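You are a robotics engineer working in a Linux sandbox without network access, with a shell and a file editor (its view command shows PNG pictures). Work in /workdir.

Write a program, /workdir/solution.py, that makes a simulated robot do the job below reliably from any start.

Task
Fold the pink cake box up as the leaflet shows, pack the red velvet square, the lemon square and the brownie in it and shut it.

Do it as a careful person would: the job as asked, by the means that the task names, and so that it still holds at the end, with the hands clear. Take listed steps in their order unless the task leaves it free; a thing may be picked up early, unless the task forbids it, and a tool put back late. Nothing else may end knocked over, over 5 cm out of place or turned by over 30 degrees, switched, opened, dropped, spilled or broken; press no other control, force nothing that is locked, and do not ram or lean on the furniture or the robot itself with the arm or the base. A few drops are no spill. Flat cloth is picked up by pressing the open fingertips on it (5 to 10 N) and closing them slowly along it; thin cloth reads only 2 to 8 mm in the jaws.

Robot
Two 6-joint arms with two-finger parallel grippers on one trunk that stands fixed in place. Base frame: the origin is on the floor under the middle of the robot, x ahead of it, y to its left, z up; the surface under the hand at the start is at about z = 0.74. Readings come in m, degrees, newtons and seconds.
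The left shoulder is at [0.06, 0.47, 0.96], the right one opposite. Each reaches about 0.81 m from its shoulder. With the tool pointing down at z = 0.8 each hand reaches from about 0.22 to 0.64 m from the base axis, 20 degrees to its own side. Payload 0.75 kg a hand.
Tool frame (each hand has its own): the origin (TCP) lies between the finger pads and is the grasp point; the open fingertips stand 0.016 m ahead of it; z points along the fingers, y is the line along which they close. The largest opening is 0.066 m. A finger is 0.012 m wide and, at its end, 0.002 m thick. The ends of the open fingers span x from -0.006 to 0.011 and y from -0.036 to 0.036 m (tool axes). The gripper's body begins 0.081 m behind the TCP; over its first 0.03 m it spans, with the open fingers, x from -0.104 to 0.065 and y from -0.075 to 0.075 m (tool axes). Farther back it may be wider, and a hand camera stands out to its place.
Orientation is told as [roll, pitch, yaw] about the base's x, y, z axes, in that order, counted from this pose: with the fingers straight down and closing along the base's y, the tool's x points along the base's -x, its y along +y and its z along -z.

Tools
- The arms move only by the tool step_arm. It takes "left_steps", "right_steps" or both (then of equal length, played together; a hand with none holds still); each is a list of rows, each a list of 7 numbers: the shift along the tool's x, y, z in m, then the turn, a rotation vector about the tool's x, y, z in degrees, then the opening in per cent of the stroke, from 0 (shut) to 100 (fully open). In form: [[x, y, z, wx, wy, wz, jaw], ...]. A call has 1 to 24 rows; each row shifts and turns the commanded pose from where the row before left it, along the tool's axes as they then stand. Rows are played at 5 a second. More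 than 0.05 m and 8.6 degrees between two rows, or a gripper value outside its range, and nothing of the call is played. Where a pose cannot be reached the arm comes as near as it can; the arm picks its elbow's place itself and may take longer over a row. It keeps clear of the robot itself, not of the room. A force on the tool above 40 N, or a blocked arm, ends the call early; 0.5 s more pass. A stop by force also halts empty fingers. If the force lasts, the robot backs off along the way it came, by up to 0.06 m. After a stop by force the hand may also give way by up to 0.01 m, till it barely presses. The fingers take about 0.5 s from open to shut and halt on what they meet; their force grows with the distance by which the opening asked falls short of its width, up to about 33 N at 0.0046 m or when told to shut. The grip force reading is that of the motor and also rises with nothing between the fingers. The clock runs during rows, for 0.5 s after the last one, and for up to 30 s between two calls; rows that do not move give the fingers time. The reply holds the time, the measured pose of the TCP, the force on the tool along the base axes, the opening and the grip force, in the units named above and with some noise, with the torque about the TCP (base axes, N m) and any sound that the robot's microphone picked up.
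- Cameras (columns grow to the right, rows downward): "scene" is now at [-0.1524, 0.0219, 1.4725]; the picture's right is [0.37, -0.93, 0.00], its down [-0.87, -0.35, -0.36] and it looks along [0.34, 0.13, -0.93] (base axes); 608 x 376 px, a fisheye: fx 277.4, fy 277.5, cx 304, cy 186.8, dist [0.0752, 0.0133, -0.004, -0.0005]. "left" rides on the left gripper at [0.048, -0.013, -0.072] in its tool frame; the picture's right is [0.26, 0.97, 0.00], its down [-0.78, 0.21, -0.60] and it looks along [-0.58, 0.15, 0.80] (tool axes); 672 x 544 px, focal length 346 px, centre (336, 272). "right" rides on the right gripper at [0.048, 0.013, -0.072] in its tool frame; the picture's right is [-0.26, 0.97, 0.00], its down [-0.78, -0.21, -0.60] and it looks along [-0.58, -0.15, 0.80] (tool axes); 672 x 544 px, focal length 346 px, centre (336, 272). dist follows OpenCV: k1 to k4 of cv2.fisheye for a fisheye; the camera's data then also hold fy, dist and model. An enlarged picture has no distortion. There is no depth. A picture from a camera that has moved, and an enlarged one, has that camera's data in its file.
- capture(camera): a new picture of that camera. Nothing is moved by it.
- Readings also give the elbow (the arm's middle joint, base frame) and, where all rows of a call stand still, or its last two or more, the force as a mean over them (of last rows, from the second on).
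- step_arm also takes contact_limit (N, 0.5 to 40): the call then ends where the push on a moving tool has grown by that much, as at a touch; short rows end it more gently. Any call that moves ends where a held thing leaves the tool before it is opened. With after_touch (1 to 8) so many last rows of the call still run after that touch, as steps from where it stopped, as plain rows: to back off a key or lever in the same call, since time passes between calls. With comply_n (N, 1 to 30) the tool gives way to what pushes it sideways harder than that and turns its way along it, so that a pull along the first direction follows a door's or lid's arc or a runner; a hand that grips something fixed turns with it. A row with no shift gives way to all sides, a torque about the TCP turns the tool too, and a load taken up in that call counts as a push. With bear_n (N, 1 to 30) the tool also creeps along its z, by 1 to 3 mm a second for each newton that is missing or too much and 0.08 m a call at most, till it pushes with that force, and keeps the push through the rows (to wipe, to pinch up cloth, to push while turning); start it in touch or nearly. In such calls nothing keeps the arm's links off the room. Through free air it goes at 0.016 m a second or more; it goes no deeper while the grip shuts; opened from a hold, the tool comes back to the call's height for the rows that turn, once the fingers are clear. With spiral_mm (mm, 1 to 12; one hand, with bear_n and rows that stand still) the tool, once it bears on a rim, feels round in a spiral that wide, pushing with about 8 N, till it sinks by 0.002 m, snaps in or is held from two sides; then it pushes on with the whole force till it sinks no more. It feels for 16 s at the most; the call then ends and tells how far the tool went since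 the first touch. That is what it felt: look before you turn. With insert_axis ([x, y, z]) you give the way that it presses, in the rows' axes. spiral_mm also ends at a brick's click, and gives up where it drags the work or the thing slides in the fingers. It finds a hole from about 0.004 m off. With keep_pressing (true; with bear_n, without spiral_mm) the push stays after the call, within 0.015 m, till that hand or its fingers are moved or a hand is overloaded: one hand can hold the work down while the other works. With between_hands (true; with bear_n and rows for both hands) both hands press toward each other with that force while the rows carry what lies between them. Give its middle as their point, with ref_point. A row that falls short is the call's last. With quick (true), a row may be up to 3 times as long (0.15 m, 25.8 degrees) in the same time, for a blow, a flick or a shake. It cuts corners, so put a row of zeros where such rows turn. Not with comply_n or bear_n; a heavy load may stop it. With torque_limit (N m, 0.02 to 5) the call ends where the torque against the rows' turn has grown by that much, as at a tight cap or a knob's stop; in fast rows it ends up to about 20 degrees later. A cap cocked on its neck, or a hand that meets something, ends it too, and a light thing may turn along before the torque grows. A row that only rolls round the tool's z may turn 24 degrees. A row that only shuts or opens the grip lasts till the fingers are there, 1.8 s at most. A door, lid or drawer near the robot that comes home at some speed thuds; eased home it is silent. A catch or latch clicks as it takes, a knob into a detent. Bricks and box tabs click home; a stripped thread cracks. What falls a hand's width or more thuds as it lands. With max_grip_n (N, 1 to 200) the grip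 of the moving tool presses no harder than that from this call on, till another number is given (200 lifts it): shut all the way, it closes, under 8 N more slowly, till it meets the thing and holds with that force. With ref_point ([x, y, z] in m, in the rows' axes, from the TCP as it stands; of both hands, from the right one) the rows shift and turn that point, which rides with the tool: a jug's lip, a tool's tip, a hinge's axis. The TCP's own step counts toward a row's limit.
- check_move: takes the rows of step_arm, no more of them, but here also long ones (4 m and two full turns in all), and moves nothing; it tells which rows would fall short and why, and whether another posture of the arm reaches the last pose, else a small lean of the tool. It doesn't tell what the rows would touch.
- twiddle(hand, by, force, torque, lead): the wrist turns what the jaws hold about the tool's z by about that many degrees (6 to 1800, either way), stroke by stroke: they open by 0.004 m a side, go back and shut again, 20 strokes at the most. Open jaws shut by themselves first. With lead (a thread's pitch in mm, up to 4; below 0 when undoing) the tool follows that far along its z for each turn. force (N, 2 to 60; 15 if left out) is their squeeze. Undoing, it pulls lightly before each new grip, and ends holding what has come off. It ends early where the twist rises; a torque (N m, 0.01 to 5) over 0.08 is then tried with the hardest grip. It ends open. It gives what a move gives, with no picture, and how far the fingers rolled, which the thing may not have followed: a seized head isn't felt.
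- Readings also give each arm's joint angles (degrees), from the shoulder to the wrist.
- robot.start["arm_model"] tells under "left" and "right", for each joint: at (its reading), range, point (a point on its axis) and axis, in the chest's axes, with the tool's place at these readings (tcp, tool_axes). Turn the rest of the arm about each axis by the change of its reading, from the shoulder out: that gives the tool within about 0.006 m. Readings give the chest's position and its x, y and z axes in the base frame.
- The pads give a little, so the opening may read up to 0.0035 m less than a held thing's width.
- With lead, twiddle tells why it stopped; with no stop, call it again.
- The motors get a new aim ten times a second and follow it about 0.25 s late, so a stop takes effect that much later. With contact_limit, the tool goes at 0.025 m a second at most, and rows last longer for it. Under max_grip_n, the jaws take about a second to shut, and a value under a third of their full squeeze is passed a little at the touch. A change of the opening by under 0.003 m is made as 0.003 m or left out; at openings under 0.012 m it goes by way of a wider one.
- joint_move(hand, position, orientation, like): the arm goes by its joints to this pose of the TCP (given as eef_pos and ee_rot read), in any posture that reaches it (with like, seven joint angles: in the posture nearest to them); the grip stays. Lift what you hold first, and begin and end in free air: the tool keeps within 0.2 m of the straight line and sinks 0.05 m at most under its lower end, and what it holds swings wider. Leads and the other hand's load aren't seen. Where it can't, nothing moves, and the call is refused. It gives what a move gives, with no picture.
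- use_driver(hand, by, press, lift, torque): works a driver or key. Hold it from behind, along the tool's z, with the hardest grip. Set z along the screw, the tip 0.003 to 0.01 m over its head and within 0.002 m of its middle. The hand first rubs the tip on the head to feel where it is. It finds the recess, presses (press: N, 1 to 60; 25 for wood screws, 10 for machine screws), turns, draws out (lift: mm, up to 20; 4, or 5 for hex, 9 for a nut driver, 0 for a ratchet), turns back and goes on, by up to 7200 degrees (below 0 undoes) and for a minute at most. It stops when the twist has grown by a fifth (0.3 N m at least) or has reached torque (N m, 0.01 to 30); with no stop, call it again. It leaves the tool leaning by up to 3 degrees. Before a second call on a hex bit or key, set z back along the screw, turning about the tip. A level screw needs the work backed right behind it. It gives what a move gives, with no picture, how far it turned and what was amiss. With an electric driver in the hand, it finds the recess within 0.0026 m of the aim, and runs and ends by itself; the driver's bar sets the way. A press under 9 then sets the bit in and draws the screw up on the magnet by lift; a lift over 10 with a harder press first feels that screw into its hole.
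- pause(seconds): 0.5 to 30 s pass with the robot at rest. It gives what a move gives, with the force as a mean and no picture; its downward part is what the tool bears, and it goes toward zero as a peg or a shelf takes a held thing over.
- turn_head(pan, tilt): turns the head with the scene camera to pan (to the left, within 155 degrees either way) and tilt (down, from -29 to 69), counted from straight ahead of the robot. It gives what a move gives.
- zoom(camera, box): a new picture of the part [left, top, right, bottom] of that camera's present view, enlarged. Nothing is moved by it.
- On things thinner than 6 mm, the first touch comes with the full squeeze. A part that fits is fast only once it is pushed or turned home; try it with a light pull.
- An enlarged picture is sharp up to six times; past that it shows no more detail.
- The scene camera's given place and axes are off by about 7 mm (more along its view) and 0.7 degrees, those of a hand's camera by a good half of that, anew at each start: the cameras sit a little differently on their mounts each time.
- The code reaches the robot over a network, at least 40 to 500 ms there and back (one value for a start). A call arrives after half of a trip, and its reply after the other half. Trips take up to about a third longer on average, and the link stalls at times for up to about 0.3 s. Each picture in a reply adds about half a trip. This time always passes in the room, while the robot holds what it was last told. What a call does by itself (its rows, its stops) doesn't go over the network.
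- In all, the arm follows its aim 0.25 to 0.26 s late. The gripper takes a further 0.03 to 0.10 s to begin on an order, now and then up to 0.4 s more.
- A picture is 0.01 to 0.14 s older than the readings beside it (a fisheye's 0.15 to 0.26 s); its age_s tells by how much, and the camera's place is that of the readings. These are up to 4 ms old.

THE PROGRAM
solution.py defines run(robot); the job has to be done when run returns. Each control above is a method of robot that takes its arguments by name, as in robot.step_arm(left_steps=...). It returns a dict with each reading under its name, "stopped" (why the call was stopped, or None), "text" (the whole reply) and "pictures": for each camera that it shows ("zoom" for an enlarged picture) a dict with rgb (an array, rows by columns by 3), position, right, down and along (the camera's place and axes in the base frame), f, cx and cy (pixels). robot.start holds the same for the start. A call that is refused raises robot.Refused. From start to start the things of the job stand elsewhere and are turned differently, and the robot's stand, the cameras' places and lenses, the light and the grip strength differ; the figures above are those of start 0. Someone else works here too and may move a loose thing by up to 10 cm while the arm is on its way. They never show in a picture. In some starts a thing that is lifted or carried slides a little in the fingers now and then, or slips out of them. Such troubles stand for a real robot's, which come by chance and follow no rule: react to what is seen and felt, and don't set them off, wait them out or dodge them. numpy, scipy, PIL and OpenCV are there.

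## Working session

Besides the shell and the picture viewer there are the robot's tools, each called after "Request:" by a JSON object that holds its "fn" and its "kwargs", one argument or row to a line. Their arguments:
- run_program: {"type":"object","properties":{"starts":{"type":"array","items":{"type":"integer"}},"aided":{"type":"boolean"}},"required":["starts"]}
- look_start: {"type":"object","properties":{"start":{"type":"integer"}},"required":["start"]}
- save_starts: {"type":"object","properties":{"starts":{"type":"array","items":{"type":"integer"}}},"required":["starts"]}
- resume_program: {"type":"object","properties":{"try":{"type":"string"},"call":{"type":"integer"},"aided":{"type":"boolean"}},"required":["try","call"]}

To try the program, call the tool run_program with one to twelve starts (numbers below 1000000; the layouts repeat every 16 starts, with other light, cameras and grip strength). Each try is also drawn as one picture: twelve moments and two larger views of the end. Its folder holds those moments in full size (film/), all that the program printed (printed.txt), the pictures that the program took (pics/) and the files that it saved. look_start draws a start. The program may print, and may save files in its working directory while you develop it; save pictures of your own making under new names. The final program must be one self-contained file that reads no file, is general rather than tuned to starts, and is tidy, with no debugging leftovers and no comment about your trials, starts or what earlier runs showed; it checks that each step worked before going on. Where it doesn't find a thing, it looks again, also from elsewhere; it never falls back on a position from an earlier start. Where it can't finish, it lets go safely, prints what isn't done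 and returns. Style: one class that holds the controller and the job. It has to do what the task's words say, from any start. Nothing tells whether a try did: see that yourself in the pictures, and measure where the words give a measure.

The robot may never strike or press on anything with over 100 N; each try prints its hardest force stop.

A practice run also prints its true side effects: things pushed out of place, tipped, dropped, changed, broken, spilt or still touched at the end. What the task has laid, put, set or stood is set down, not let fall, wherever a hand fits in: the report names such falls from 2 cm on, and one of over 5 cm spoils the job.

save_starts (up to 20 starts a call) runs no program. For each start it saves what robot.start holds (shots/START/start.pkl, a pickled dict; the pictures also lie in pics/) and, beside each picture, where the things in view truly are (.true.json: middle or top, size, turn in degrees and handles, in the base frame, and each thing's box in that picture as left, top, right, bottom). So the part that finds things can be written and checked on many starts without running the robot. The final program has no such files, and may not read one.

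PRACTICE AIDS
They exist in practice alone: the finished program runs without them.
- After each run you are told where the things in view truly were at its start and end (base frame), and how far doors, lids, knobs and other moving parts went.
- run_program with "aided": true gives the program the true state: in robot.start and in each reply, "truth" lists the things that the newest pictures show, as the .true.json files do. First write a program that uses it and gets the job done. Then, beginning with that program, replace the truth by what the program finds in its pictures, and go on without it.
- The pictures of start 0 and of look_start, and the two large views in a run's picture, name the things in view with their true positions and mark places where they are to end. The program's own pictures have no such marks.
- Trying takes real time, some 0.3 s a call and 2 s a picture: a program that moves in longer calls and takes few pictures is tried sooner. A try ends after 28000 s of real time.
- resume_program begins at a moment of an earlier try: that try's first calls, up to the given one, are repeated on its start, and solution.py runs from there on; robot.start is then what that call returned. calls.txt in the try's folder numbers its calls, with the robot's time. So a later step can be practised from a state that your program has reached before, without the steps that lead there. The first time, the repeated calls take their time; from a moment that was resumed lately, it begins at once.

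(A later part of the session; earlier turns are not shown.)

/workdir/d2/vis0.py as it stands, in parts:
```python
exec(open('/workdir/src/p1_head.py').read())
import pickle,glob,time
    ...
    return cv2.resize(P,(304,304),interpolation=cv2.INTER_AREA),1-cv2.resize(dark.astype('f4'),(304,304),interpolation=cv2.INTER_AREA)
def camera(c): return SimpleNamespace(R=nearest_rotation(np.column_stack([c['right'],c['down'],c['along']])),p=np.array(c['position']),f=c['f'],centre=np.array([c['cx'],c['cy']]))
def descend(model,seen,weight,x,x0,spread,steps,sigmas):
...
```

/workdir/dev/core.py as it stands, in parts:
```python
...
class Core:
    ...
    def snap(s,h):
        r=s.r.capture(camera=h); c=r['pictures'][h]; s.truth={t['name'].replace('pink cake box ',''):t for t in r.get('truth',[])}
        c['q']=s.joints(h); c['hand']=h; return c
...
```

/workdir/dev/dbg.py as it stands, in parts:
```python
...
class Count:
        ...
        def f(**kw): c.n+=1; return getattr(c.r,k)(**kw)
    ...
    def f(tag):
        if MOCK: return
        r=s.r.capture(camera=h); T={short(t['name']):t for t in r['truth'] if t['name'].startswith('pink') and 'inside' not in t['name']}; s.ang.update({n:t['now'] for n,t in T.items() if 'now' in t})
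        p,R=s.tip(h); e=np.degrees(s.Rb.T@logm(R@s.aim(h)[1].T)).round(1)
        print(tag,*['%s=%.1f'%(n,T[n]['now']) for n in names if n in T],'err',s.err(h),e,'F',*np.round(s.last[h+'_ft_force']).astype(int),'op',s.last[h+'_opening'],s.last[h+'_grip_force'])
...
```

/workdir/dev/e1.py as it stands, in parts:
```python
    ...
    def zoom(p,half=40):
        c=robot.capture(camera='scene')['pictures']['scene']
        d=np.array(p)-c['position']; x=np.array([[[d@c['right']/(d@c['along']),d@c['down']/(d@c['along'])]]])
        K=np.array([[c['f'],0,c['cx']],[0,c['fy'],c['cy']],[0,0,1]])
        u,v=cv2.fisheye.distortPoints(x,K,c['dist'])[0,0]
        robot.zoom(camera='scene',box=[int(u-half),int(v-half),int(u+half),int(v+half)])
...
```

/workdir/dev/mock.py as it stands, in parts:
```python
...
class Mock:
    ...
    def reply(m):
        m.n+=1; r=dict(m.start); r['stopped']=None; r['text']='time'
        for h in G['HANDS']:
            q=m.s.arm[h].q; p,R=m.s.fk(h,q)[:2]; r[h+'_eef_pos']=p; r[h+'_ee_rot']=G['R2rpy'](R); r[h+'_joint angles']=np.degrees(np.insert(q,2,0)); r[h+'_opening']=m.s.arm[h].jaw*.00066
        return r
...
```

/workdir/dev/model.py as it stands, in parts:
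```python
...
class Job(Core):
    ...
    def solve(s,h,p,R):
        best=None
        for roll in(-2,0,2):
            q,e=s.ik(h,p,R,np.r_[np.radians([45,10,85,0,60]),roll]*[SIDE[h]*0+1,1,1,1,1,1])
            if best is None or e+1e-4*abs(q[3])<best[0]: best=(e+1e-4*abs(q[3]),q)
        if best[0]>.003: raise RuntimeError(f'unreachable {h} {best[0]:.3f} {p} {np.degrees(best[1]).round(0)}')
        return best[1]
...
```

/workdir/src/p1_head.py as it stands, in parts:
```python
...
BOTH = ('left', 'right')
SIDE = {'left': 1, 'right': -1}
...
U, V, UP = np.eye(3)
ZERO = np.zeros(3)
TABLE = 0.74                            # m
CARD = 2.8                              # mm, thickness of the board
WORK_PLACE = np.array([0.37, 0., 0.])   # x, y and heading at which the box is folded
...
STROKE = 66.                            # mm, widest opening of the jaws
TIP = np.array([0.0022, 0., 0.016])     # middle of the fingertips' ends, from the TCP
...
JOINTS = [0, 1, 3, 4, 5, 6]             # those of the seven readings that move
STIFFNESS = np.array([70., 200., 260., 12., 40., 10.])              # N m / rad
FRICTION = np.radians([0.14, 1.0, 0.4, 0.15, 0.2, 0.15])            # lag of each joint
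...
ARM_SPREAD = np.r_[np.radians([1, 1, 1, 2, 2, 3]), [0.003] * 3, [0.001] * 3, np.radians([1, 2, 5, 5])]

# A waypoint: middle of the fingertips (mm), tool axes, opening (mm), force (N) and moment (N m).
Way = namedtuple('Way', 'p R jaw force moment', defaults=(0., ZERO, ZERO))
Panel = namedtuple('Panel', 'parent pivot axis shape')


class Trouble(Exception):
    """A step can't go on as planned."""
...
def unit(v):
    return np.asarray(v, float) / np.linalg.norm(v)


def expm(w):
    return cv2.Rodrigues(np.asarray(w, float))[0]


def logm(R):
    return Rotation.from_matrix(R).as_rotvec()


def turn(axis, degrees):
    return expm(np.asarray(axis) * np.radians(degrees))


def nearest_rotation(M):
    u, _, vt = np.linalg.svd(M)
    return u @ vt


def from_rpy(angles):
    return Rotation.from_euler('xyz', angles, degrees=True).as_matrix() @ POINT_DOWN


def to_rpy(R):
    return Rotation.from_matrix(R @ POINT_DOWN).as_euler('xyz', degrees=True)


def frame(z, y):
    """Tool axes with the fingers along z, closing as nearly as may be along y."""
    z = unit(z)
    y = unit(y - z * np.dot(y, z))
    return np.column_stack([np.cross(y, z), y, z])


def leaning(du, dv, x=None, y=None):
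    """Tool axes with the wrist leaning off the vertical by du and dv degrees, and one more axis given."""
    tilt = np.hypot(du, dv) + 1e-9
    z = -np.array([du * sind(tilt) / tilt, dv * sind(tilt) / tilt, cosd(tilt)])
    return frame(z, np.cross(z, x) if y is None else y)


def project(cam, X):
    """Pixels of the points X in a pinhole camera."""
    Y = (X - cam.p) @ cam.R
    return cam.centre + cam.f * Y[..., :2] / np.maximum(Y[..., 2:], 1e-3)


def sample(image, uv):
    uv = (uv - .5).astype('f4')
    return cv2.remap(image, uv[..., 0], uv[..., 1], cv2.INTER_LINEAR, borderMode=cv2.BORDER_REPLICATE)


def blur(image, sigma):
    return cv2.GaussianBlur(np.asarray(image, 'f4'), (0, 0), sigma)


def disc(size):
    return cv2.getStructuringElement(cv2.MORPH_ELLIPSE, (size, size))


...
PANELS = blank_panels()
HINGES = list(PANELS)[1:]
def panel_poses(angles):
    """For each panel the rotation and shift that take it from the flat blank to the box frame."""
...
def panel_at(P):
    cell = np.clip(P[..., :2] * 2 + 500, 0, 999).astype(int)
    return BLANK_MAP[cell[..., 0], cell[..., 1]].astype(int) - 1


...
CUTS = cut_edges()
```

View /tmp/m.png

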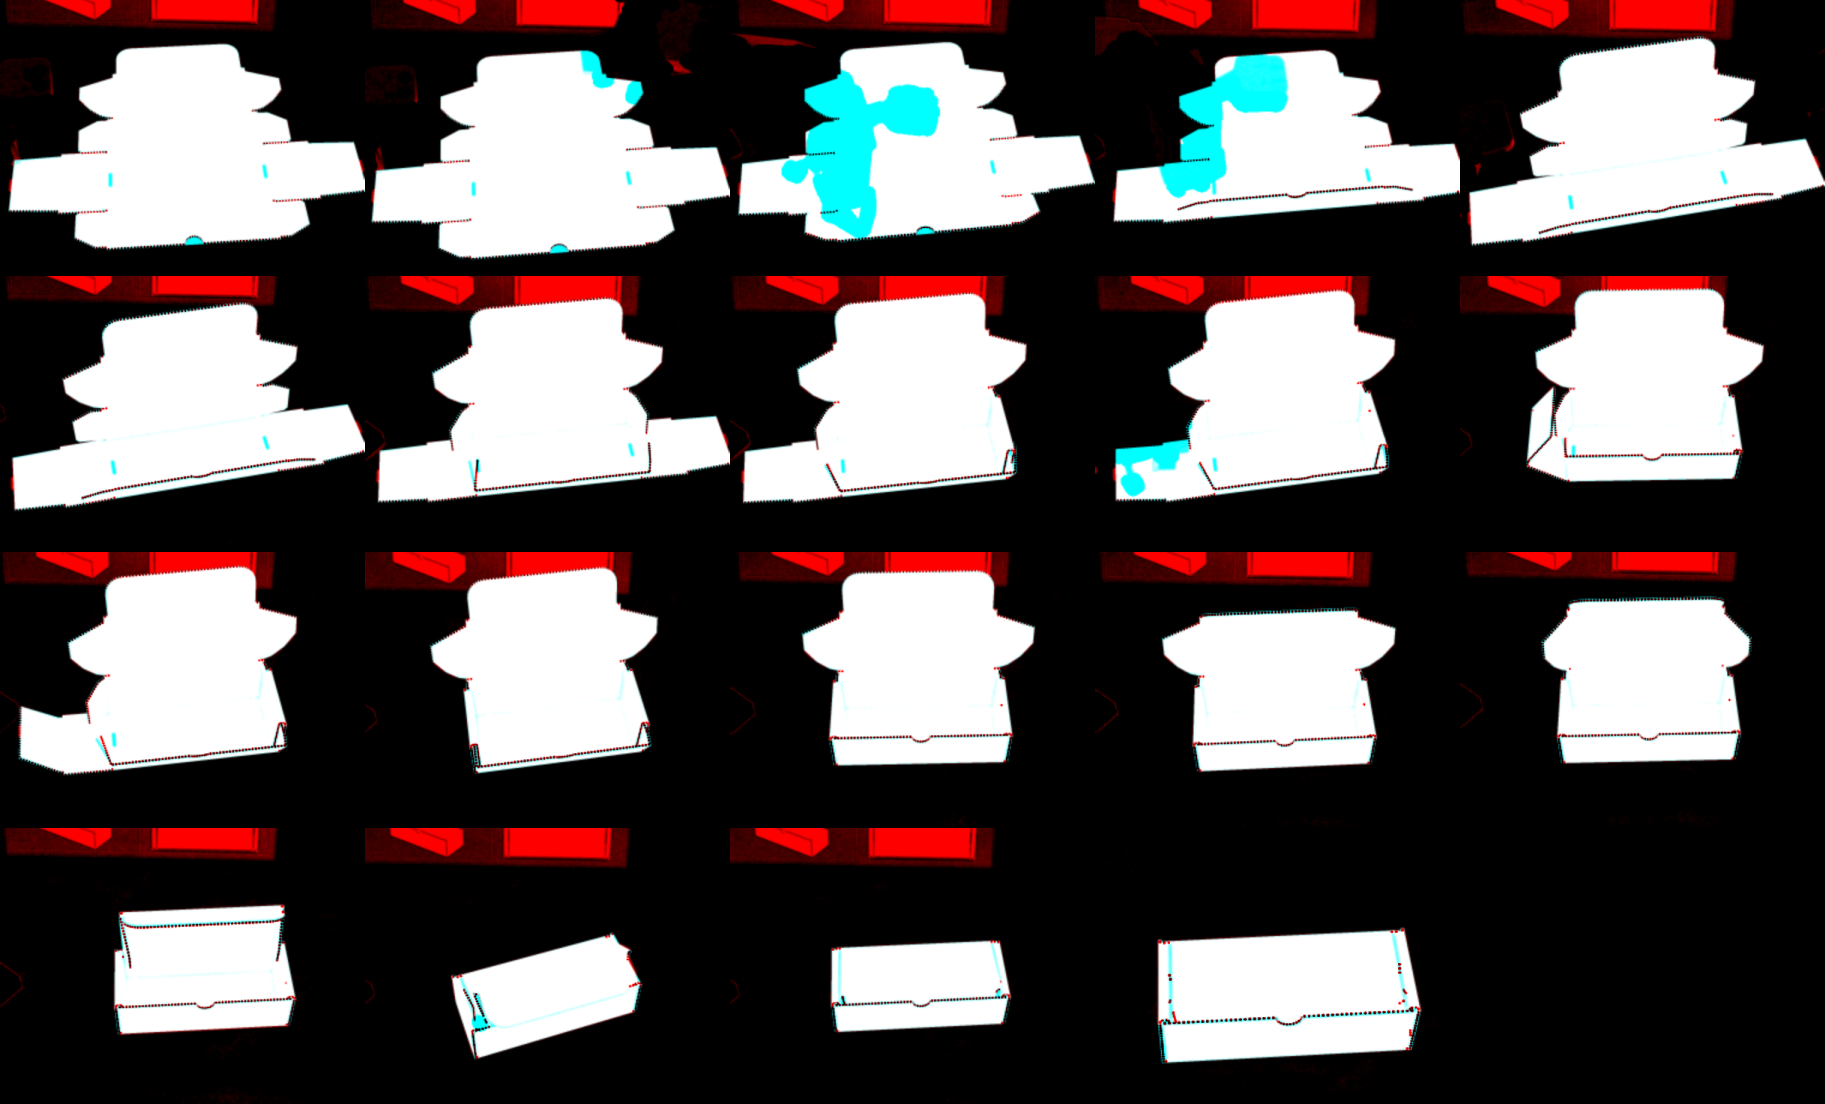

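```bash
cd /workdir && cat > src/p2_arm.py <<'E'
def touching(p, R, toward, jaw=0., force=ZERO):
    """The waypoint that puts at p that corner of the fingertips which is foremost along `toward`."""
    corner = np.clip(8 * R.T @ unit(toward), -1, 1) * [4.9, 2.2 + jaw / 2, 0]
    return Way(np.asarray(p, float) - R @ corner, R, jaw, np.asarray(force, float))


def drawn_back(way, distance):
    """The same waypoint, unloaded and that far back along the fingers."""
    return Way(way.p - way.R[:, 2] * distance, way.R, way.jaw)


class CakeBoxJob:
    """The controller of both arms, their eyes and the job itself."""

    def __init__(self, robot):
        self.robot = robot
        self.reply = robot.start
        self.clicks = 0
        self.box = WORK_PLACE.copy()
        self.angle = dict.fromkeys(HINGES, 0.)
        self.expected = {}
        self.locked = set()
        self.packed = {}
        self.head = SimpleNamespace(fisheye=None, error=np.zeros(6), backdrop=None)
        self.arm = {}
        chest = np.array(robot.start['chest position'])
        for hand in BOTH:
            model = robot.start['arm_model'][hand]
            arm = self.arm[hand] = SimpleNamespace(
                q0=np.radians(model['at'])[JOINTS], limits=np.radians(model['range'])[JOINTS],
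                points=np.array(model['point'])[JOINTS] + chest,
                axes=np.array([unit(model['axis'][i]) for i in JOINTS]),
                tcp=np.array(model['tcp']) + chest, tool=nearest_rotation(np.array(model['tool_axes']).T),
                errors=np.zeros(len(ARM_SPREAD)), camera=None, jaw=STROKE)
            self.take_over(hand)

    # ------------------------------------------------------------------ kinematics

    def nominal(self, hand, q):
        """The TCP, the tool axes and the joints' points and axes as the robot itself reckons them."""
        arm = self.arm[hand]
        R, t = np.eye(3), ZERO
        points, axes = np.empty((2, 6, 3))
        for i in range(6):
            points[i], axes[i] = R @ arm.points[i] + t, R @ arm.axes[i]
            R = R @ expm(arm.axes[i] * (q[i] - arm.q0[i]))
            t = points[i] - R @ arm.points[i]
        return R @ arm.tcp + t, R @ arm.tool, points, axes

    def levers(self, hand, q):
        """The lever that the arm's weight has about each joint."""
        p, R, points, axes = self.nominal(hand, q)
        reach = np.array([points[4]] * 3 + [p - .09 * R[:, 2]] * 3) - points
        return axes[:, 0] * reach[:, 1] - axes[:, 1] * reach[:, 0]

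    def actual(self, hand, q, errors=None):
        """Like nominal, but for the fingertips and with the arm's measured errors."""
        e = self.arm[hand].errors if errors is None else errors
        p, R, points, axes = self.nominal(hand, q + e[:6] + np.r_[0, e[12:16], 0] * self.levers(hand, q))
        return p + R @ (e[6:9] + TIP) + e[9:12], R, points, axes

    def sag(self, hand, q):
        """How far each joint hangs off its command."""
        return np.radians([0, -2.4, -.6, -1, -1, 0] * self.levers(hand, q) + [0, -.72, -.2, 0, 0, 0])

    def inverse(self, hand, p, R, q):
        """The joints near q that put the fingertips at p, R, and by how much they miss it."""
        low, high = self.arm[hand].limits.T
        for _ in range(40):
            t, Q, points, axes = self.actual(hand, q)
            miss = np.r_[p - t, .2 * logm(R @ Q.T)]
            if np.linalg.norm(miss) < 3e-5:
                break
            J = np.vstack([np.cross(axes, t - points).T, .2 * axes.T])
            dq = np.linalg.solve(J.T @ J + 2e-5 * np.eye(6), J.T @ miss)
            q = np.clip(q + dq * min(1, .3 / np.abs(dq).max()), low + .04, high - .04)
        return q, np.linalg.norm(miss)

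    def posture(self, hand, p, R):
        """The joints for a pose, with the forearm twisted least."""
        found = [self.inverse(hand, p, R, np.r_[np.radians([45, 10, 85, 0, 60]), roll]) for roll in (-2, 0, 2)]
        q, miss = min(found, key=lambda f: f[1] + 1e-4 * abs(f[0][3]))
        if miss > .003:
            raise Trouble('a pose is out of reach')
        return q

    def joints(self, hand):
        """The joint readings, sharpened by the finer reading of the tool's pose."""
        q = np.radians(self.reply[hand + '_joint angles'])[JOINTS]
        p, R, points, axes = self.nominal(hand, q)
        J = np.vstack([5 * np.cross(axes, p - points).T, axes.T])
        miss = np.r_[5 * (self.reply[hand + '_eef_pos'] - p), logm(from_rpy(self.reply[hand + '_ee_rot']) @ R.T)]
        return q + np.linalg.solve(J.T @ J + np.eye(6), J.T @ miss)

    def box_frame(self, box=None):
        x, y, heading = self.box if box is None else box
        return np.array([x, y, TABLE]), expm(UP * heading)

    def to_base(self, hand, way, box=None):
        origin, axes = self.box_frame(box)
        mirror = np.diag([1., SIDE[hand], 1.])
        axes = axes @ mirror
        return Way(origin + axes @ way.p / 1000, axes @ way.R @ mirror, way.jaw,
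                   axes @ way.force, axes @ way.moment * SIDE[hand])

    def to_box(self, hand, q):
        origin, axes = self.box_frame()
        mirror = np.diag([1., SIDE[hand], 1.])
        p, R = self.actual(hand, q)[:2]
        return Way(mirror @ axes.T @ (p - origin) * 1000, mirror @ axes.T @ R @ mirror, self.arm[hand].jaw)

    def aim(self, hand):
        """The waypoint at which the hand was last told to be, without its load."""
        return self.to_box(hand, self.arm[hand].q)

    def opening(self, hand):
        return self.reply[hand + '_opening'] * 1000

    # ------------------------------------------------------------------ motion

    def take_over(self, hand):
        """Start afresh from where the arm stands."""
        arm = self.arm[hand]
        arm.q = self.joints(hand)
        arm.command = self.nominal(hand, arm.q - self.sag(hand, arm.q))[:2]
        arm.load, arm.sense = np.zeros((2, 6))
        arm.lead = {1: FRICTION, -1: -FRICTION}

    def anchor(self, hand):
        """Make the robot's commanded pose the very one on record here."""
        arm = self.arm[hand]
        p, R = arm.command
        self.reply = self.robot.joint_move(hand=hand, position=p.tolist(), orientation=to_rpy(R).tolist(),
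                                           like=np.degrees(np.insert(arm.q, 2, 0)).tolist())

    def rows(self, hand, path):
        """Rows for step_arm that lead by the joints' sag, their friction and the wanted load."""
        arm = self.arm[hand]
        rows = []
        for q, jaw, load in path:
            arm.sense = np.where(np.abs(q - arm.q) > np.radians(.03), np.sign(q - arm.q), arm.sense)
            arm.q, arm.jaw, arm.load = q, jaw, load
            tip, _, points, axes = self.actual(hand, q)
            push = (np.cross(axes, tip - points) @ load[:3] + axes @ load[3:]) / STIFFNESS
            lead = arm.lead[1] * (arm.sense > 0) + arm.lead[-1] * (arm.sense < 0)
            p, R = self.nominal(hand, q + push + lead - self.sag(hand, q))[:2]
            at, C = arm.command
            shift, spin = C.T @ (p - at), logm(C.T @ R)
            share = 1 / max(1, np.linalg.norm(shift) / .0495, np.linalg.norm(spin) / .149)
            row = np.round(np.r_[shift * share, np.degrees(spin * share), np.clip(jaw / STROKE, 0, 1) * 100], 5)
            arm.command = (at + C @ row[:3], C @ expm(np.radians(row[3:6])))
            rows.append(row.tolist())
        return rows

    def play(self, paths, hold=0, **options):
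        """Play joint paths together. A stop by force is Trouble; a lost grip only ends the paths."""
        count = max(map(len, paths.values())) + hold
        rows = {hand: self.rows(hand, path + path[-1:] * (count - len(path))) for hand, path in paths.items()}
        for k in range(0, count, 24):
            self.reply = self.robot.step_arm(**{hand + '_steps': r[k:k + 24] for hand, r in rows.items()}, **options)
            self.clicks += 'click' in (self.reply.get('heard') or '')
            why = self.reply['stopped']
            if why:
                for hand in BOTH:
                    self.take_over(hand)
                    self.arm[hand].jaw = rows[hand][k][6] / 100 * STROKE if hand in rows else self.arm[hand].jaw
                for hand in BOTH:
                    self.anchor(hand)
                if 'left the tool' not in why:
                    raise Trouble('the arm was stopped: ' + why)
                return

    def line(self, hand, goals, step, ang, start=None):
        """A joint path along straight lines through waypoints in the base frame."""
        arm = self.arm[hand]
        q, jaw, load = start or (arm.q, arm.jaw, arm.load)
        p, R = self.actual(hand, q)[:2]
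        path = []
        for goal in goals:
            spin, end = logm(R.T @ goal.R), np.r_[goal.force, goal.moment]
            count = int(max(np.linalg.norm(goal.p - p) * 1000 / step, np.degrees(np.linalg.norm(spin)) / ang) - .01) + 1
            for k in np.arange(1, count + 1) / count:
                q, miss = self.inverse(hand, p + (goal.p - p) * k, R @ expm(spin * k), q)
                if miss > .003:
                    raise Trouble('a path is out of reach')
                path.append((q, jaw + (goal.jaw - jaw) * k, load + (end - load) * k))
            p, R, jaw, load = goal.p, goal.R, goal.jaw, end
        return path

    @staticmethod
    def each(hands, plan):
        """Pairs of a hand and its plan; the plan is the same for all, or a function of the hand."""
        return [(hand, plan(hand) if callable(plan) else plan) for hand in BOTH if hand in hands]

    def go(self, hands, ways, step=25, ang=5, hold=0, **options):
        """Move along straight lines, by at most step mm and ang degrees a row, then hold for some rows."""
        self.play({hand: self.line(hand, [self.to_base(hand, way) for way in plan], step, ang)
                   for hand, plan in self.each(hands, ways)}, hold, **options)

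    def fly(self, hands, way, height, box=None):
        """Rise to that height, cross over while the hand turns by its joints, and come down on the waypoint."""
        paths = {}
        for hand, plan in self.each(hands, way):
            arm = self.arm[hand]
            goal = self.to_base(hand, plan, box)
            here, R = self.actual(hand, arm.q)[:2]
            start, end = (np.r_[p[:2], max(p[2], TABLE + height / 1000)] for p in (here, goal.p))
            path = self.line(hand, [Way(start, R, arm.jaw)], 40, 8)
            q0, q1 = path[-1][0], self.posture(hand, end, goal.R)
            count = int(max(np.abs(q1 - q0).max() / .11, np.linalg.norm(end - start) / .035, 2)) + 1
            for k in np.arange(1, count + 1) / count:
                q = q0 + (q1 - q0) * k
                q = self.inverse(hand, start + (end - start) * k, self.actual(hand, q)[1], q)[0]
                path.append((q, goal.jaw, np.zeros(6)))
            paths[hand] = path + self.line(hand, [goal], 30, 8, path[-1])
        self.play(paths, 1)

    def settle(self, hands, within=1.2, rounds=4):
        """In free air, correct each joint's lead until the fingertips stand within so many mm of their aim."""
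        for _ in range(rounds):
            paths = {}
            for hand, arm in self.each(hands, self.arm.get):
                q = self.joints(hand)
                if np.linalg.norm(self.to_box(hand, q).p - self.aim(hand).p) < within:
                    continue
                lag = arm.q - q
                off = np.abs(lag) > np.radians([.04, .04, .06, .12, .12, .3])
                for sense in (1, -1):
                    arm.lead[sense] = arm.lead[sense] + .8 * np.clip(lag, -.01, .01) * (arm.sense == sense) * off
                arm.sense = np.where(off, np.sign(lag), arm.sense)
                paths[hand] = [(arm.q, arm.jaw, arm.load)]
            if not paths:
                return
            self.play(paths, 1)

    def set_jaws(self, hands, jaw, hold, **options):
        """Take the load off where the hands stand, and open or shut them."""
        self.go(hands, lambda hand: [self.aim(hand)._replace(jaw=jaw)], hold=hold, **options)

    def let_go(self, hands, jaw, distance):
        self.set_jaws(hands, jaw, 2)
        self.go(hands, lambda hand: [drawn_back(self.aim(hand), distance)])

    def rise(self, hands, height):
        self.go(hands, lambda hand: [self.aim(hand)._replace(p=self.aim(hand).p + UP * height)], step=10)

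    def rest(self, hands=BOTH):
        """Take the hands to the sides, out of the head camera's way."""
        self.fly(hands, lambda hand: Way(np.array([-40., 370, 160]), leaning(0, 5, x=-U), self.arm[hand].jaw),
                 100, WORK_PLACE)

    def back_off(self):
        """Free both hands from whatever they hold or touch."""
        for hand in BOTH:
            if abs(self.aim(hand).p[1]) < 330:
                self.let_go(hand, max(self.opening(hand), 25), 50)

E
cat > src/p3_eyes.py <<'E'
    # ------------------------------------------------------------------ hand cameras

    def hand_view(self, hand):
        picture = self.robot.capture(camera=hand)['pictures'][hand]
        return SimpleNamespace(hand=hand, q=self.joints(hand), rgb=picture['rgb'], given=pinhole(picture))

    def hand_camera(self, view, errors=None):
        p, R = self.actual(view.hand, view.q, errors)[:2]
        offset, axes = self.arm[view.hand].camera
        return view.given._replace(p=p + R @ offset, R=R @ axes)

    def find_camera_mount(self, hand, views):
        """Place a hand's camera relative to the fingertips, by the open fingers' outlines in its pictures."""
        image = blur(np.median([view.rgb.max(2) for view in views], 0), .8)
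        given = views[0].given
        guess = given._replace(p=np.array([.0483, -.0128 * SIDE[hand], -.0728]),
                               R=self.nominal(hand, views[0].q)[1].T @ given.R)
        X, along = [], []
        for g in (1, -1):
            for corner, slope in (([-.0027, g * .0333, .016], [-.351, g * .0955, -1]),
                                  ([.0071, g * .0355, .016], [.202, g * .4385, -1])):
                X += [np.add(corner, np.multiply(slope, d)) for d in np.linspace(.002, .04, 12)]
                along += [slope] * 12
            X += [[x, g * .0333, .016] for x in np.linspace(-.001, .005, 6)]
            along += [U] * 6
        X = np.array(X)
        inside = np.column_stack([np.full(len(X), .002), np.sign(X[:, 1]) * .0345, X[:, 2] - .004])

        def contrast(uv):
            v = sample(image, uv)
            return (v[:, 4:] - v[:, :-4]) * (v[:, :-4] < 100)

        cam = fit_edges(guess, X, np.array(along), X - inside, contrast, (45, 30, 15, 8, 4, 3), [.004] * 6).cam
        self.arm[hand].camera = (cam.p - TIP, cam.R)

    def locate_camera(self, view):
        """Fit a hand camera's pose in the box frame (in metres) to the outline of the flat blank."""
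        rgb = blur(view.rgb, .8)
        pink = rgb[..., 0] - rgb[..., 1]
        square = np.ones((9, 9), 'u1')
        dark = cv2.dilate(cv2.morphologyEx(np.uint8(rgb.max(2) < 75), cv2.MORPH_OPEN, square), square).astype('f4')
        clear = panel_at(CUTS.p + 6 * CUTS.normal) < 0
        X, out = (CUTS.p[clear] + UP * CARD / 2) / 1000, CUTS.normal[clear]

        def contrast(uv):
            v = sample(pink, uv)
            seen = (uv > 3).all(2) & (uv < np.subtract(pink.shape[::-1], 3)).all(2) & (sample(dark, uv) == 0)
            return (v[:, :-4] - v[:, 4:]) * seen[:, 2:-2]

        origin, axes = self.box_frame()
        cam = self.hand_camera(view)
        guess = cam._replace(p=axes.T @ (cam.p - origin), R=axes.T @ cam.R)
        return fit_edges(guess, X, np.cross(out, UP), out, contrast, (60, 50, 40, 30, 20, 14, 8, 5, 4, 4),
                         [.02] * 3 + [.12] * 3)

    def survey(self):
        """Measure the arms' errors and the blank's pose from both hands' pictures of the flat blank."""
        views = []
        place = np.r_[np.clip(self.box[0], .34, .40), self.box[1], 0]
        for k, (u, v, z, roll, pitch, spin) in enumerate(SURVEY):
            way = Way(np.array([u, v, z], float), from_rpy([roll, pitch, 0]) @ turn(UP, spin), STROKE)
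            if k == 0:
                self.fly(BOTH, way, 150, place)
            else:
                self.play({hand: self.line(hand, [self.to_base(hand, way, place)], 25, 5) for hand in BOTH}, 1)
            self.settle(BOTH)
            views += [self.hand_view(hand) for hand in BOTH]
        for hand in BOTH:
            self.find_camera_mount(hand, [view for view in views if view.hand == hand])
        fits = [(view, self.locate_camera(view)) for view in views]
        floor = np.diag([.0005] * 3 + [.002] * 3) ** 2
        fits = [(view, fit.cam, np.linalg.cholesky(np.linalg.inv(fit.covariance + floor)).T)
                for view, fit in fits if fit.matched > max(70, .85 * fit.found)]
        if min(sum(view.hand == hand for view, _, _ in fits) for hand in BOTH) < 5:
            return False

        def residuals(x):
            errors = dict(zip(BOTH, x[3:].reshape(2, -1)))
            origin, axes = self.box_frame(x[:3])
            terms = [e / ARM_SPREAD for e in errors.values()]
            for view, seen, weight in fits:
                cam = self.hand_camera(view, errors[view.hand])
                terms.append(weight @ np.r_[axes.T @ (cam.p - origin) - seen.p, logm(axes.T @ cam.R @ seen.R.T)])
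            return np.concatenate(terms)

        fit = least_squares(residuals, np.r_[self.box, np.zeros(2 * len(ARM_SPREAD))],
                            x_scale=.01, loss='soft_l1', f_scale=2, max_nfev=12)
        if np.std(fit.fun) > 2.5:
            return False
        self.box = fit.x[:3]
        for hand, errors in zip(BOTH, fit.x[3:].reshape(2, -1)):
            self.arm[hand].errors = errors
        return True

    # ------------------------------------------------------------------ head camera

    def head_view(self, point, half_width, half_height=None):
        """An enlarged picture around a point in the base frame; its size is in pixels of the plain view."""
        eye = self.head.fisheye
        ray = pinhole(eye).R.T @ (point - eye['position'])
        K = np.array([[eye['f'], 0, eye['cx']], [0, eye['fy'], eye['cy']], [0, 0, 1]])
        centre = cv2.fisheye.distortPoints((ray[:2] / ray[2])[None, None], K, np.array(eye['dist']))[0, 0]
        half = np.array([half_width, half_height or half_width])
        box = np.r_[centre - half, centre + half].astype(int).tolist()
        picture = self.robot.zoom(camera='scene', box=box)['pictures']['zoom']
        return SimpleNamespace(rgb=picture['rgb'], given=pinhole(picture))

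    def head_camera(self, view, error=None):
        """The view's camera, shifted and turned about the work place by its measured error."""
        error = self.head.error if error is None else error
        pivot = np.array([WORK_PLACE[0] + .05, 0, TABLE])
        Q = expm(error[3:])
        return view.given._replace(p=pivot + Q @ (view.given.p - pivot) + error[:3], R=Q @ view.given.R)

    def box_view(self):
        """A picture of the box with its pinkness and how much each pixel counts."""
        origin, axes = self.box_frame()
        view = self.head_view(origin + axes @ [.04, 0, .02], 64 if len(self.locked) == 2 else 86)
        view.pink, view.weight = pinkness(view.rgb)
        if self.head.backdrop:
            earlier, mask = self.head.backdrop
            pixels = np.dstack(np.meshgrid(*(np.arange(1., n, 2) for n in view.rgb.shape[1::-1])))
            view.weight *= 1 - sample(mask, project(earlier, view.given.p + rays(view.given, pixels)) / 2)
        return view

    def draw_box(self, cam, box, angles, shape):
        origin, axes = self.box_frame(box)
        return draw_card(cam._replace(p=axes.T @ (cam.p - origin) * 1000, R=axes.T @ cam.R), angles, shape)

    def find_blank(self):
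        """Find the flat blank anywhere on the table before the robot."""
        view = self.head_view(np.array([.42, 0, TABLE]), 150, 90)
        cells = table_grid(4)
        pink = sample(pinkness(view.rgb)[0], project(self.head_camera(view), cells) / 2)
        pink = cv2.copyMakeBorder(pink, *[63] * 4, cv2.BORDER_CONSTANT, value=0)
        offsets = np.dstack(np.mgrid[-252:253:4, -252:253:4])
        best = (0,)
        for heading in range(-88, 90, 2):
            shape = np.float32(panel_at(offsets @ turn(UP, heading)[:2, :2]) >= 0)
            template = 1.5 * shape - .5 * cv2.dilate(shape, disc(13))
            _, score, _, (col, row) = cv2.minMaxLoc(cv2.matchTemplate(pink, template, cv2.TM_CCORR) / shape.sum())
            best = max(best, (score, *cells[row, col, :2], np.radians(heading)))
        if best[0] < .7:
            return False
        self.box = np.array(best[1:])
        return True

    def align_head_camera(self, view):
        """Correct the head camera so that it shows the flat blank where the hands' cameras found it."""
        def model(error):
            return self.draw_box(self.head_camera(view, error), self.box, {}, view.pink.shape)

        self.head.error = descend(model, view, np.zeros(6), np.zeros(6), np.array([.015] * 3 + [.012] * 3),
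                                  np.array([.001, .001, .003, .01, .01, .005]), (10, 8, 4, 4, 2, 1.2, 1.2))
        blank = cv2.dilate(model(self.head.error), disc(9))
        other = cv2.dilate(np.float32((view.pink > .3) & (blank < .1)), disc(5))
        self.head.backdrop = (view.given, cv2.copyMakeBorder(other[1:-1, 1:-1], *[1] * 4, cv2.BORDER_CONSTANT, value=0))

    def track(self, view):
        """Fit the box's pose and hinge angles to a picture; tell the share of the box that doesn't match."""
        cam = self.head_camera(view)
        prior = np.r_[self.box, [self.expected.get(n, self.angle[n]) for n in HINGES]]
        spread = np.r_[.02, .02, .1, [25 if n in self.expected else 2 if n == 'lid' else 6 for n in HINGES]]
        steps = np.r_[.001, .001, .008, [1 if n in ('back', 'lid') or 'outer' in n else 2 for n in HINGES]]

        def model(x):
            return self.draw_box(cam, x[:3], dict(zip(HINGES, x[3:])), view.pink.shape)

        def cost(x):
            wrong = np.minimum(blur((model(x) - view.pink) * view.weight, 1.5) ** 2, .3)
            return wrong.sum() + 2 * np.log1p(((x - prior) / spread) ** 2).sum()

        def scan(x, names):
            for k, name in enumerate(HINGES, 3):
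                if name in names:
                    x = min([x] + [np.r_[x[:k], a, x[k + 1:]] for a in range(0, 112, 3)], key=cost)
            return x

        stiff = np.r_[1, 1, 1, [.1 if n in ('back', 'lid') else .01 for n in HINGES]]
        x = descend(model, view, prior, prior, spread * stiff, steps, (10, 6, 3))
        x = descend(model, view, scan(x, ['front', *self.expected]), prior, spread / 4, steps, (4, 2))
        x = descend(model, view, scan(x, self.expected), prior, spread, steps, (2, 1.2, 1.2))
        drawn = model(x)
        wrong = np.abs(blur((drawn - view.pink) * view.weight, 1.5)) * (cv2.dilate(drawn, disc(11)) > .5) > .5
        return x, wrong.sum() / max(drawn.sum(), 1)

    def look(self):
        """With the hands at rest, see where the box stands and how far each hinge is folded."""
        self.rest()
        view = self.box_view()
        x, misfit = self.track(view)
        self.box, self.angle = x[:3], dict(zip(HINGES, x[3:]))
        self.expected = {}
        return misfit

E
python3 - <<'E'
p='/workdir/src/p1_head.py'; s=open(p).read()
s=s.replace("Panel = namedtuple('Panel', 'parent pivot axis shape')","Panel = namedtuple('Panel', 'parent pivot axis shape')\nCamera = namedtuple('Camera', 'p R f centre')")
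s=s.replace("# A waypoint:","""# Where the hands' cameras view the flat blank from: u, v, z (mm), roll, pitch and spin (degrees).
SURVEY = [(-30, 130, 120, -10, 10, 0), (-30, 140, 80, -15, 20, -55), (0, 130, 100, -35, 15, -30),
          (20, 120, 90, -45, 0, 0), (-30, 110, 90, -40, -10, 30), (-50, 120, 110, -20, 0, 60),
          (-60, 120, 70, -10, 10, 20), (-60, 120, 100, -30, -15, -40)]

# A waypoint:""")
s=s.replace('''def project(cam, X):''','''def pinhole(picture):
    axes = nearest_rotation(np.column_stack([picture['right'], picture['down'], picture['along']]))
    return Camera(np.array(picture['position']), axes, picture['f'], np.array([picture['cx'], picture['cy']]))


def rays(cam, uv):
    return np.dstack([(uv - cam.centre) / cam.f, np.ones(uv.shape[:2])]) @ cam.R.T


def project(cam, X):''')
s+='''def draw_card(cam, angles, shape):
    """The box at half the picture's size: 1 on its pink faces, 0 beside it and on its cut edges."""
    poses = panel_poses(angles).values()
    image = np.zeros(np.multiply(shape, 4), 'u1')
    for (R, t), panel in zip(poses, PANELS.values()):
        flat = panel.shape @ R.T[:2] + t
        uv = project(cam, np.vstack([flat, flat + CARD * R[:, 2]]))
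        cv2.fillConvexPoly(image, cv2.convexHull(np.int32((uv * 2 - .5) * 16)), 255, shift=4)
    image = cv2.resize(image, shape[::-1], interpolation=cv2.INTER_AREA).astype('f4') / 255
    R, t = map(np.array, zip(*poses))
    X = np.einsum('nij,nj->ni', R[CUTS.panel], CUTS.p) + t[CUTS.panel]
    distance = np.linalg.norm(cam.p - X, axis=1)
    ray = (cam.p - X) / distance[:, None]
    facing = np.einsum('nij,nj,ni->n', R[CUTS.panel], CUTS.normal, ray)
    area = facing * CUTS.length * CARD * (cam.f / distance / 2) ** 2
    X, ray, area = X[area > 0], ray[area > 0], area[area > 0]
    start, way = (X - t[:, None]) @ R, ray @ R
    reach = (CARD / 2 - start[..., 2]) / (way[..., 2] + 1e-9)
    hidden = ((reach > 1) & (panel_at(start + reach[..., None] * way) == np.arange(len(R))[:, None])).any(0)
    cell, part = np.divmod(np.clip(project(cam, X[~hidden]) / 2 - .5, 0, np.subtract(shape[::-1], 2)), 1)
    for corner in ((0, 0), (0, 1), (1, 0), (1, 1)):
        col, row = (cell.astype(int) + corner).T
        np.subtract.at(image, (row, col), area[~hidden] * np.abs(1 - part - corner).prod(1))
    return image


def halved(image):
    return cv2.resize(np.float32(image), (image.shape[1] // 2, image.shape[0] // 2), interpolation=cv2.INTER_AREA)


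def pinkness(rgb):
    """At half size: how pink each pixel is, whatever its shade, and where no black arm is in the way."""
    smooth = blur(rgb, .8)
    r, g, b = smooth.transpose(2, 0, 1)
    excess = (r - g * np.percentile((r / (g + 1))[g > 50], 30)) * (b > .55 * g)
    level = np.percentile(excess, 95)
    around = np.maximum(cv2.dilate(excess, disc(5)), cv2.morphologyEx(excess, cv2.MORPH_CLOSE, disc(11)))
    pink = np.clip((excess / np.maximum(around, .45 * level) - .15) / .7, 0, 1)
    black = cv2.morphologyEx(np.uint8(smooth.max(2) < .42 * np.median(r)), cv2.MORPH_OPEN, disc(11))
    return halved(pink), 1 - halved(cv2.dilate(black, disc(13)))


def table_grid(spacing, height=0.):
    """Points of the base frame, so many mm apart and above the table, over the part that the job uses."""
    x, y = np.mgrid[160:700:spacing, -520:460:spacing]
    return np.dstack([x, y, np.full(x.shape, height)]) / 1000 + UP * TABLE


def descend(model, view, x, prior, spread, steps, blurs):
    """Gauss-Newton, from coarse to fine, on the difference between model(x) and the view's pinkness."""
    for sigma in blurs:
        def residuals(x):
            return blur((model(x) - view.pink) * view.weight, sigma)[::2, ::2].ravel()

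        r, h = residuals(x), steps * sigma / 1.5
        J = np.array([residuals(x + e * h) - r for e in np.eye(len(x))]).T / h
        used = np.abs(J).sum(1) > 1e-5
        J = J[used]
        for k in range(3):
            r = (residuals(x) if k else r)[used]
            weighted = J.T * (6 / sigma / (1 + (r / .4) ** 2))
            x = x - np.linalg.solve(weighted @ J + np.diag(spread ** -2.), weighted @ r + (x - prior) / spread ** 2)
    return x


def fit_edges(guess, X, along, out, contrast, reaches, spread):
    """Move a camera until the edge points X fall on the steps that contrast() finds across them."""
    def moved(x):
        return guess._replace(p=guess.p + x[:3], R=expm(x[3:]) @ guess.R)

    x, stay, index = np.zeros(6), np.diag(np.array(spread) ** -2.), np.arange(len(X))
    for reach in reaches:
        cam = moved(x)
        uv = project(cam, X)
        normal = (project(cam, X + along * 1e-4) - uv)[:, ::-1] * [-1, 1]
        normal /= np.linalg.norm(normal, axis=1, keepdims=True) + 1e-12
        normal *= np.sign(((project(cam, X + out * 1e-3) - uv) * normal).sum(1, keepdims=True))
        offsets = np.arange(-reach - 1, reach + 1.1, .5)
        steps = contrast(uv[:, None] + normal[:, None] * offsets[:, None])
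        offsets = offsets[2:-2]
        k = np.clip((steps * np.exp(-.5 * (offsets / reach) ** 2)).argmax(1), 1, len(offsets) - 2)
        before, peak, after = (steps[index, k + j] for j in (-1, 0, 1))
        shift = offsets[k] + np.clip(.25 * (before - after) / np.minimum(before - 2 * peak + after, -1e-3), -.5, .5)
        found = (peak > 15) & ((X - cam.p) @ cam.R[:, 2] > .03)
        J = np.column_stack([((project(moved(x + e * 1e-5), X) - uv) * normal).sum(1) / 1e-5 for e in np.eye(6)])
        dx, scale = np.zeros(6), max(reach / 5, .6)
        for _ in range(6):
            weighted = J.T * (found / (scale ** 2 + (shift - J @ dx) ** 2))
            dx = np.linalg.solve(weighted @ J + stay, weighted @ shift - stay @ x)
        x = x + dx
    return SimpleNamespace(cam=moved(x), found=found.sum(), matched=(found & (np.abs(shift - J @ dx) < 1.5)).sum(),
                           covariance=2 * np.linalg.inv(weighted @ J + stay))


'''
open(p,'w').write(s)
E
ls runs/008_start7 runs/008_start7/pics | head -40; cat runs/008_start7/printed.txt | tail -8 | cut -c1-250
```

```text
runs/008_start7:
calls.txt
film
film.png
pics
printed.txt
solution.py
state.pkl

runs/008_start7/pics:
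000_left.json
000_left.png
000_right.json
000_right.png
000_scene.json
000_scene.png
009_left.json
009_left.png
010_right.json
010_right.png
015_left.json
015_left.png
016_right.json
016_right.png
021_left.json
021_left.png
022_right.json
022_right.png
024_left.json
024_left.png
025_right.json
025_right.png
032_left.json
032_left.png
033_right.json
033_right.png
039_left.json
039_left.png
040_right.json
040_right.png
[-0.2  0.1 -0.1] [0.4 0.9 1.7] -> [ 0.1 -0.7  0.3] [-0.8 -0.3 -0.7]
[ 0.   1.1 -1.1] [ 0.1 -0.4 -0. ] -> [0.2 0.2 0.4] [0.3 0.1 0.1]
[ 0.7 -1.3  1.6] [1.4 1.4 1.7] -> [-0.6  0.6  0.5] [-0.3 -0.8 -0.8]
left fingers [ 2.4 -1.8 -7.9] [-0.03 -0.22  0.05] 60 rms 0.2
right fingers [-4.2 -0.6  2.6] [-0.09  0.15  0.4 ] 60 rms 0.23
left cal [ 0.7  0.1  0.1 -1.4 -0.4 -0.4] [ 1.2 -0.3  0.7 -1.4  1.4  0.1] [-0.1 -0.  -0.   0. ]
right cal [ 0.7 -0.  -0.1  0.   0.6 -1.7] [ 1.  -0.5  2.7  2.2 -1.4 -0.1] [ 0. -0.  0. -0.]
box [ 0.3436 -0.009 ] 7.267755379610574 16 of 16 res [1.14 1.62 1.35 2.98 3.2  1.51]
```

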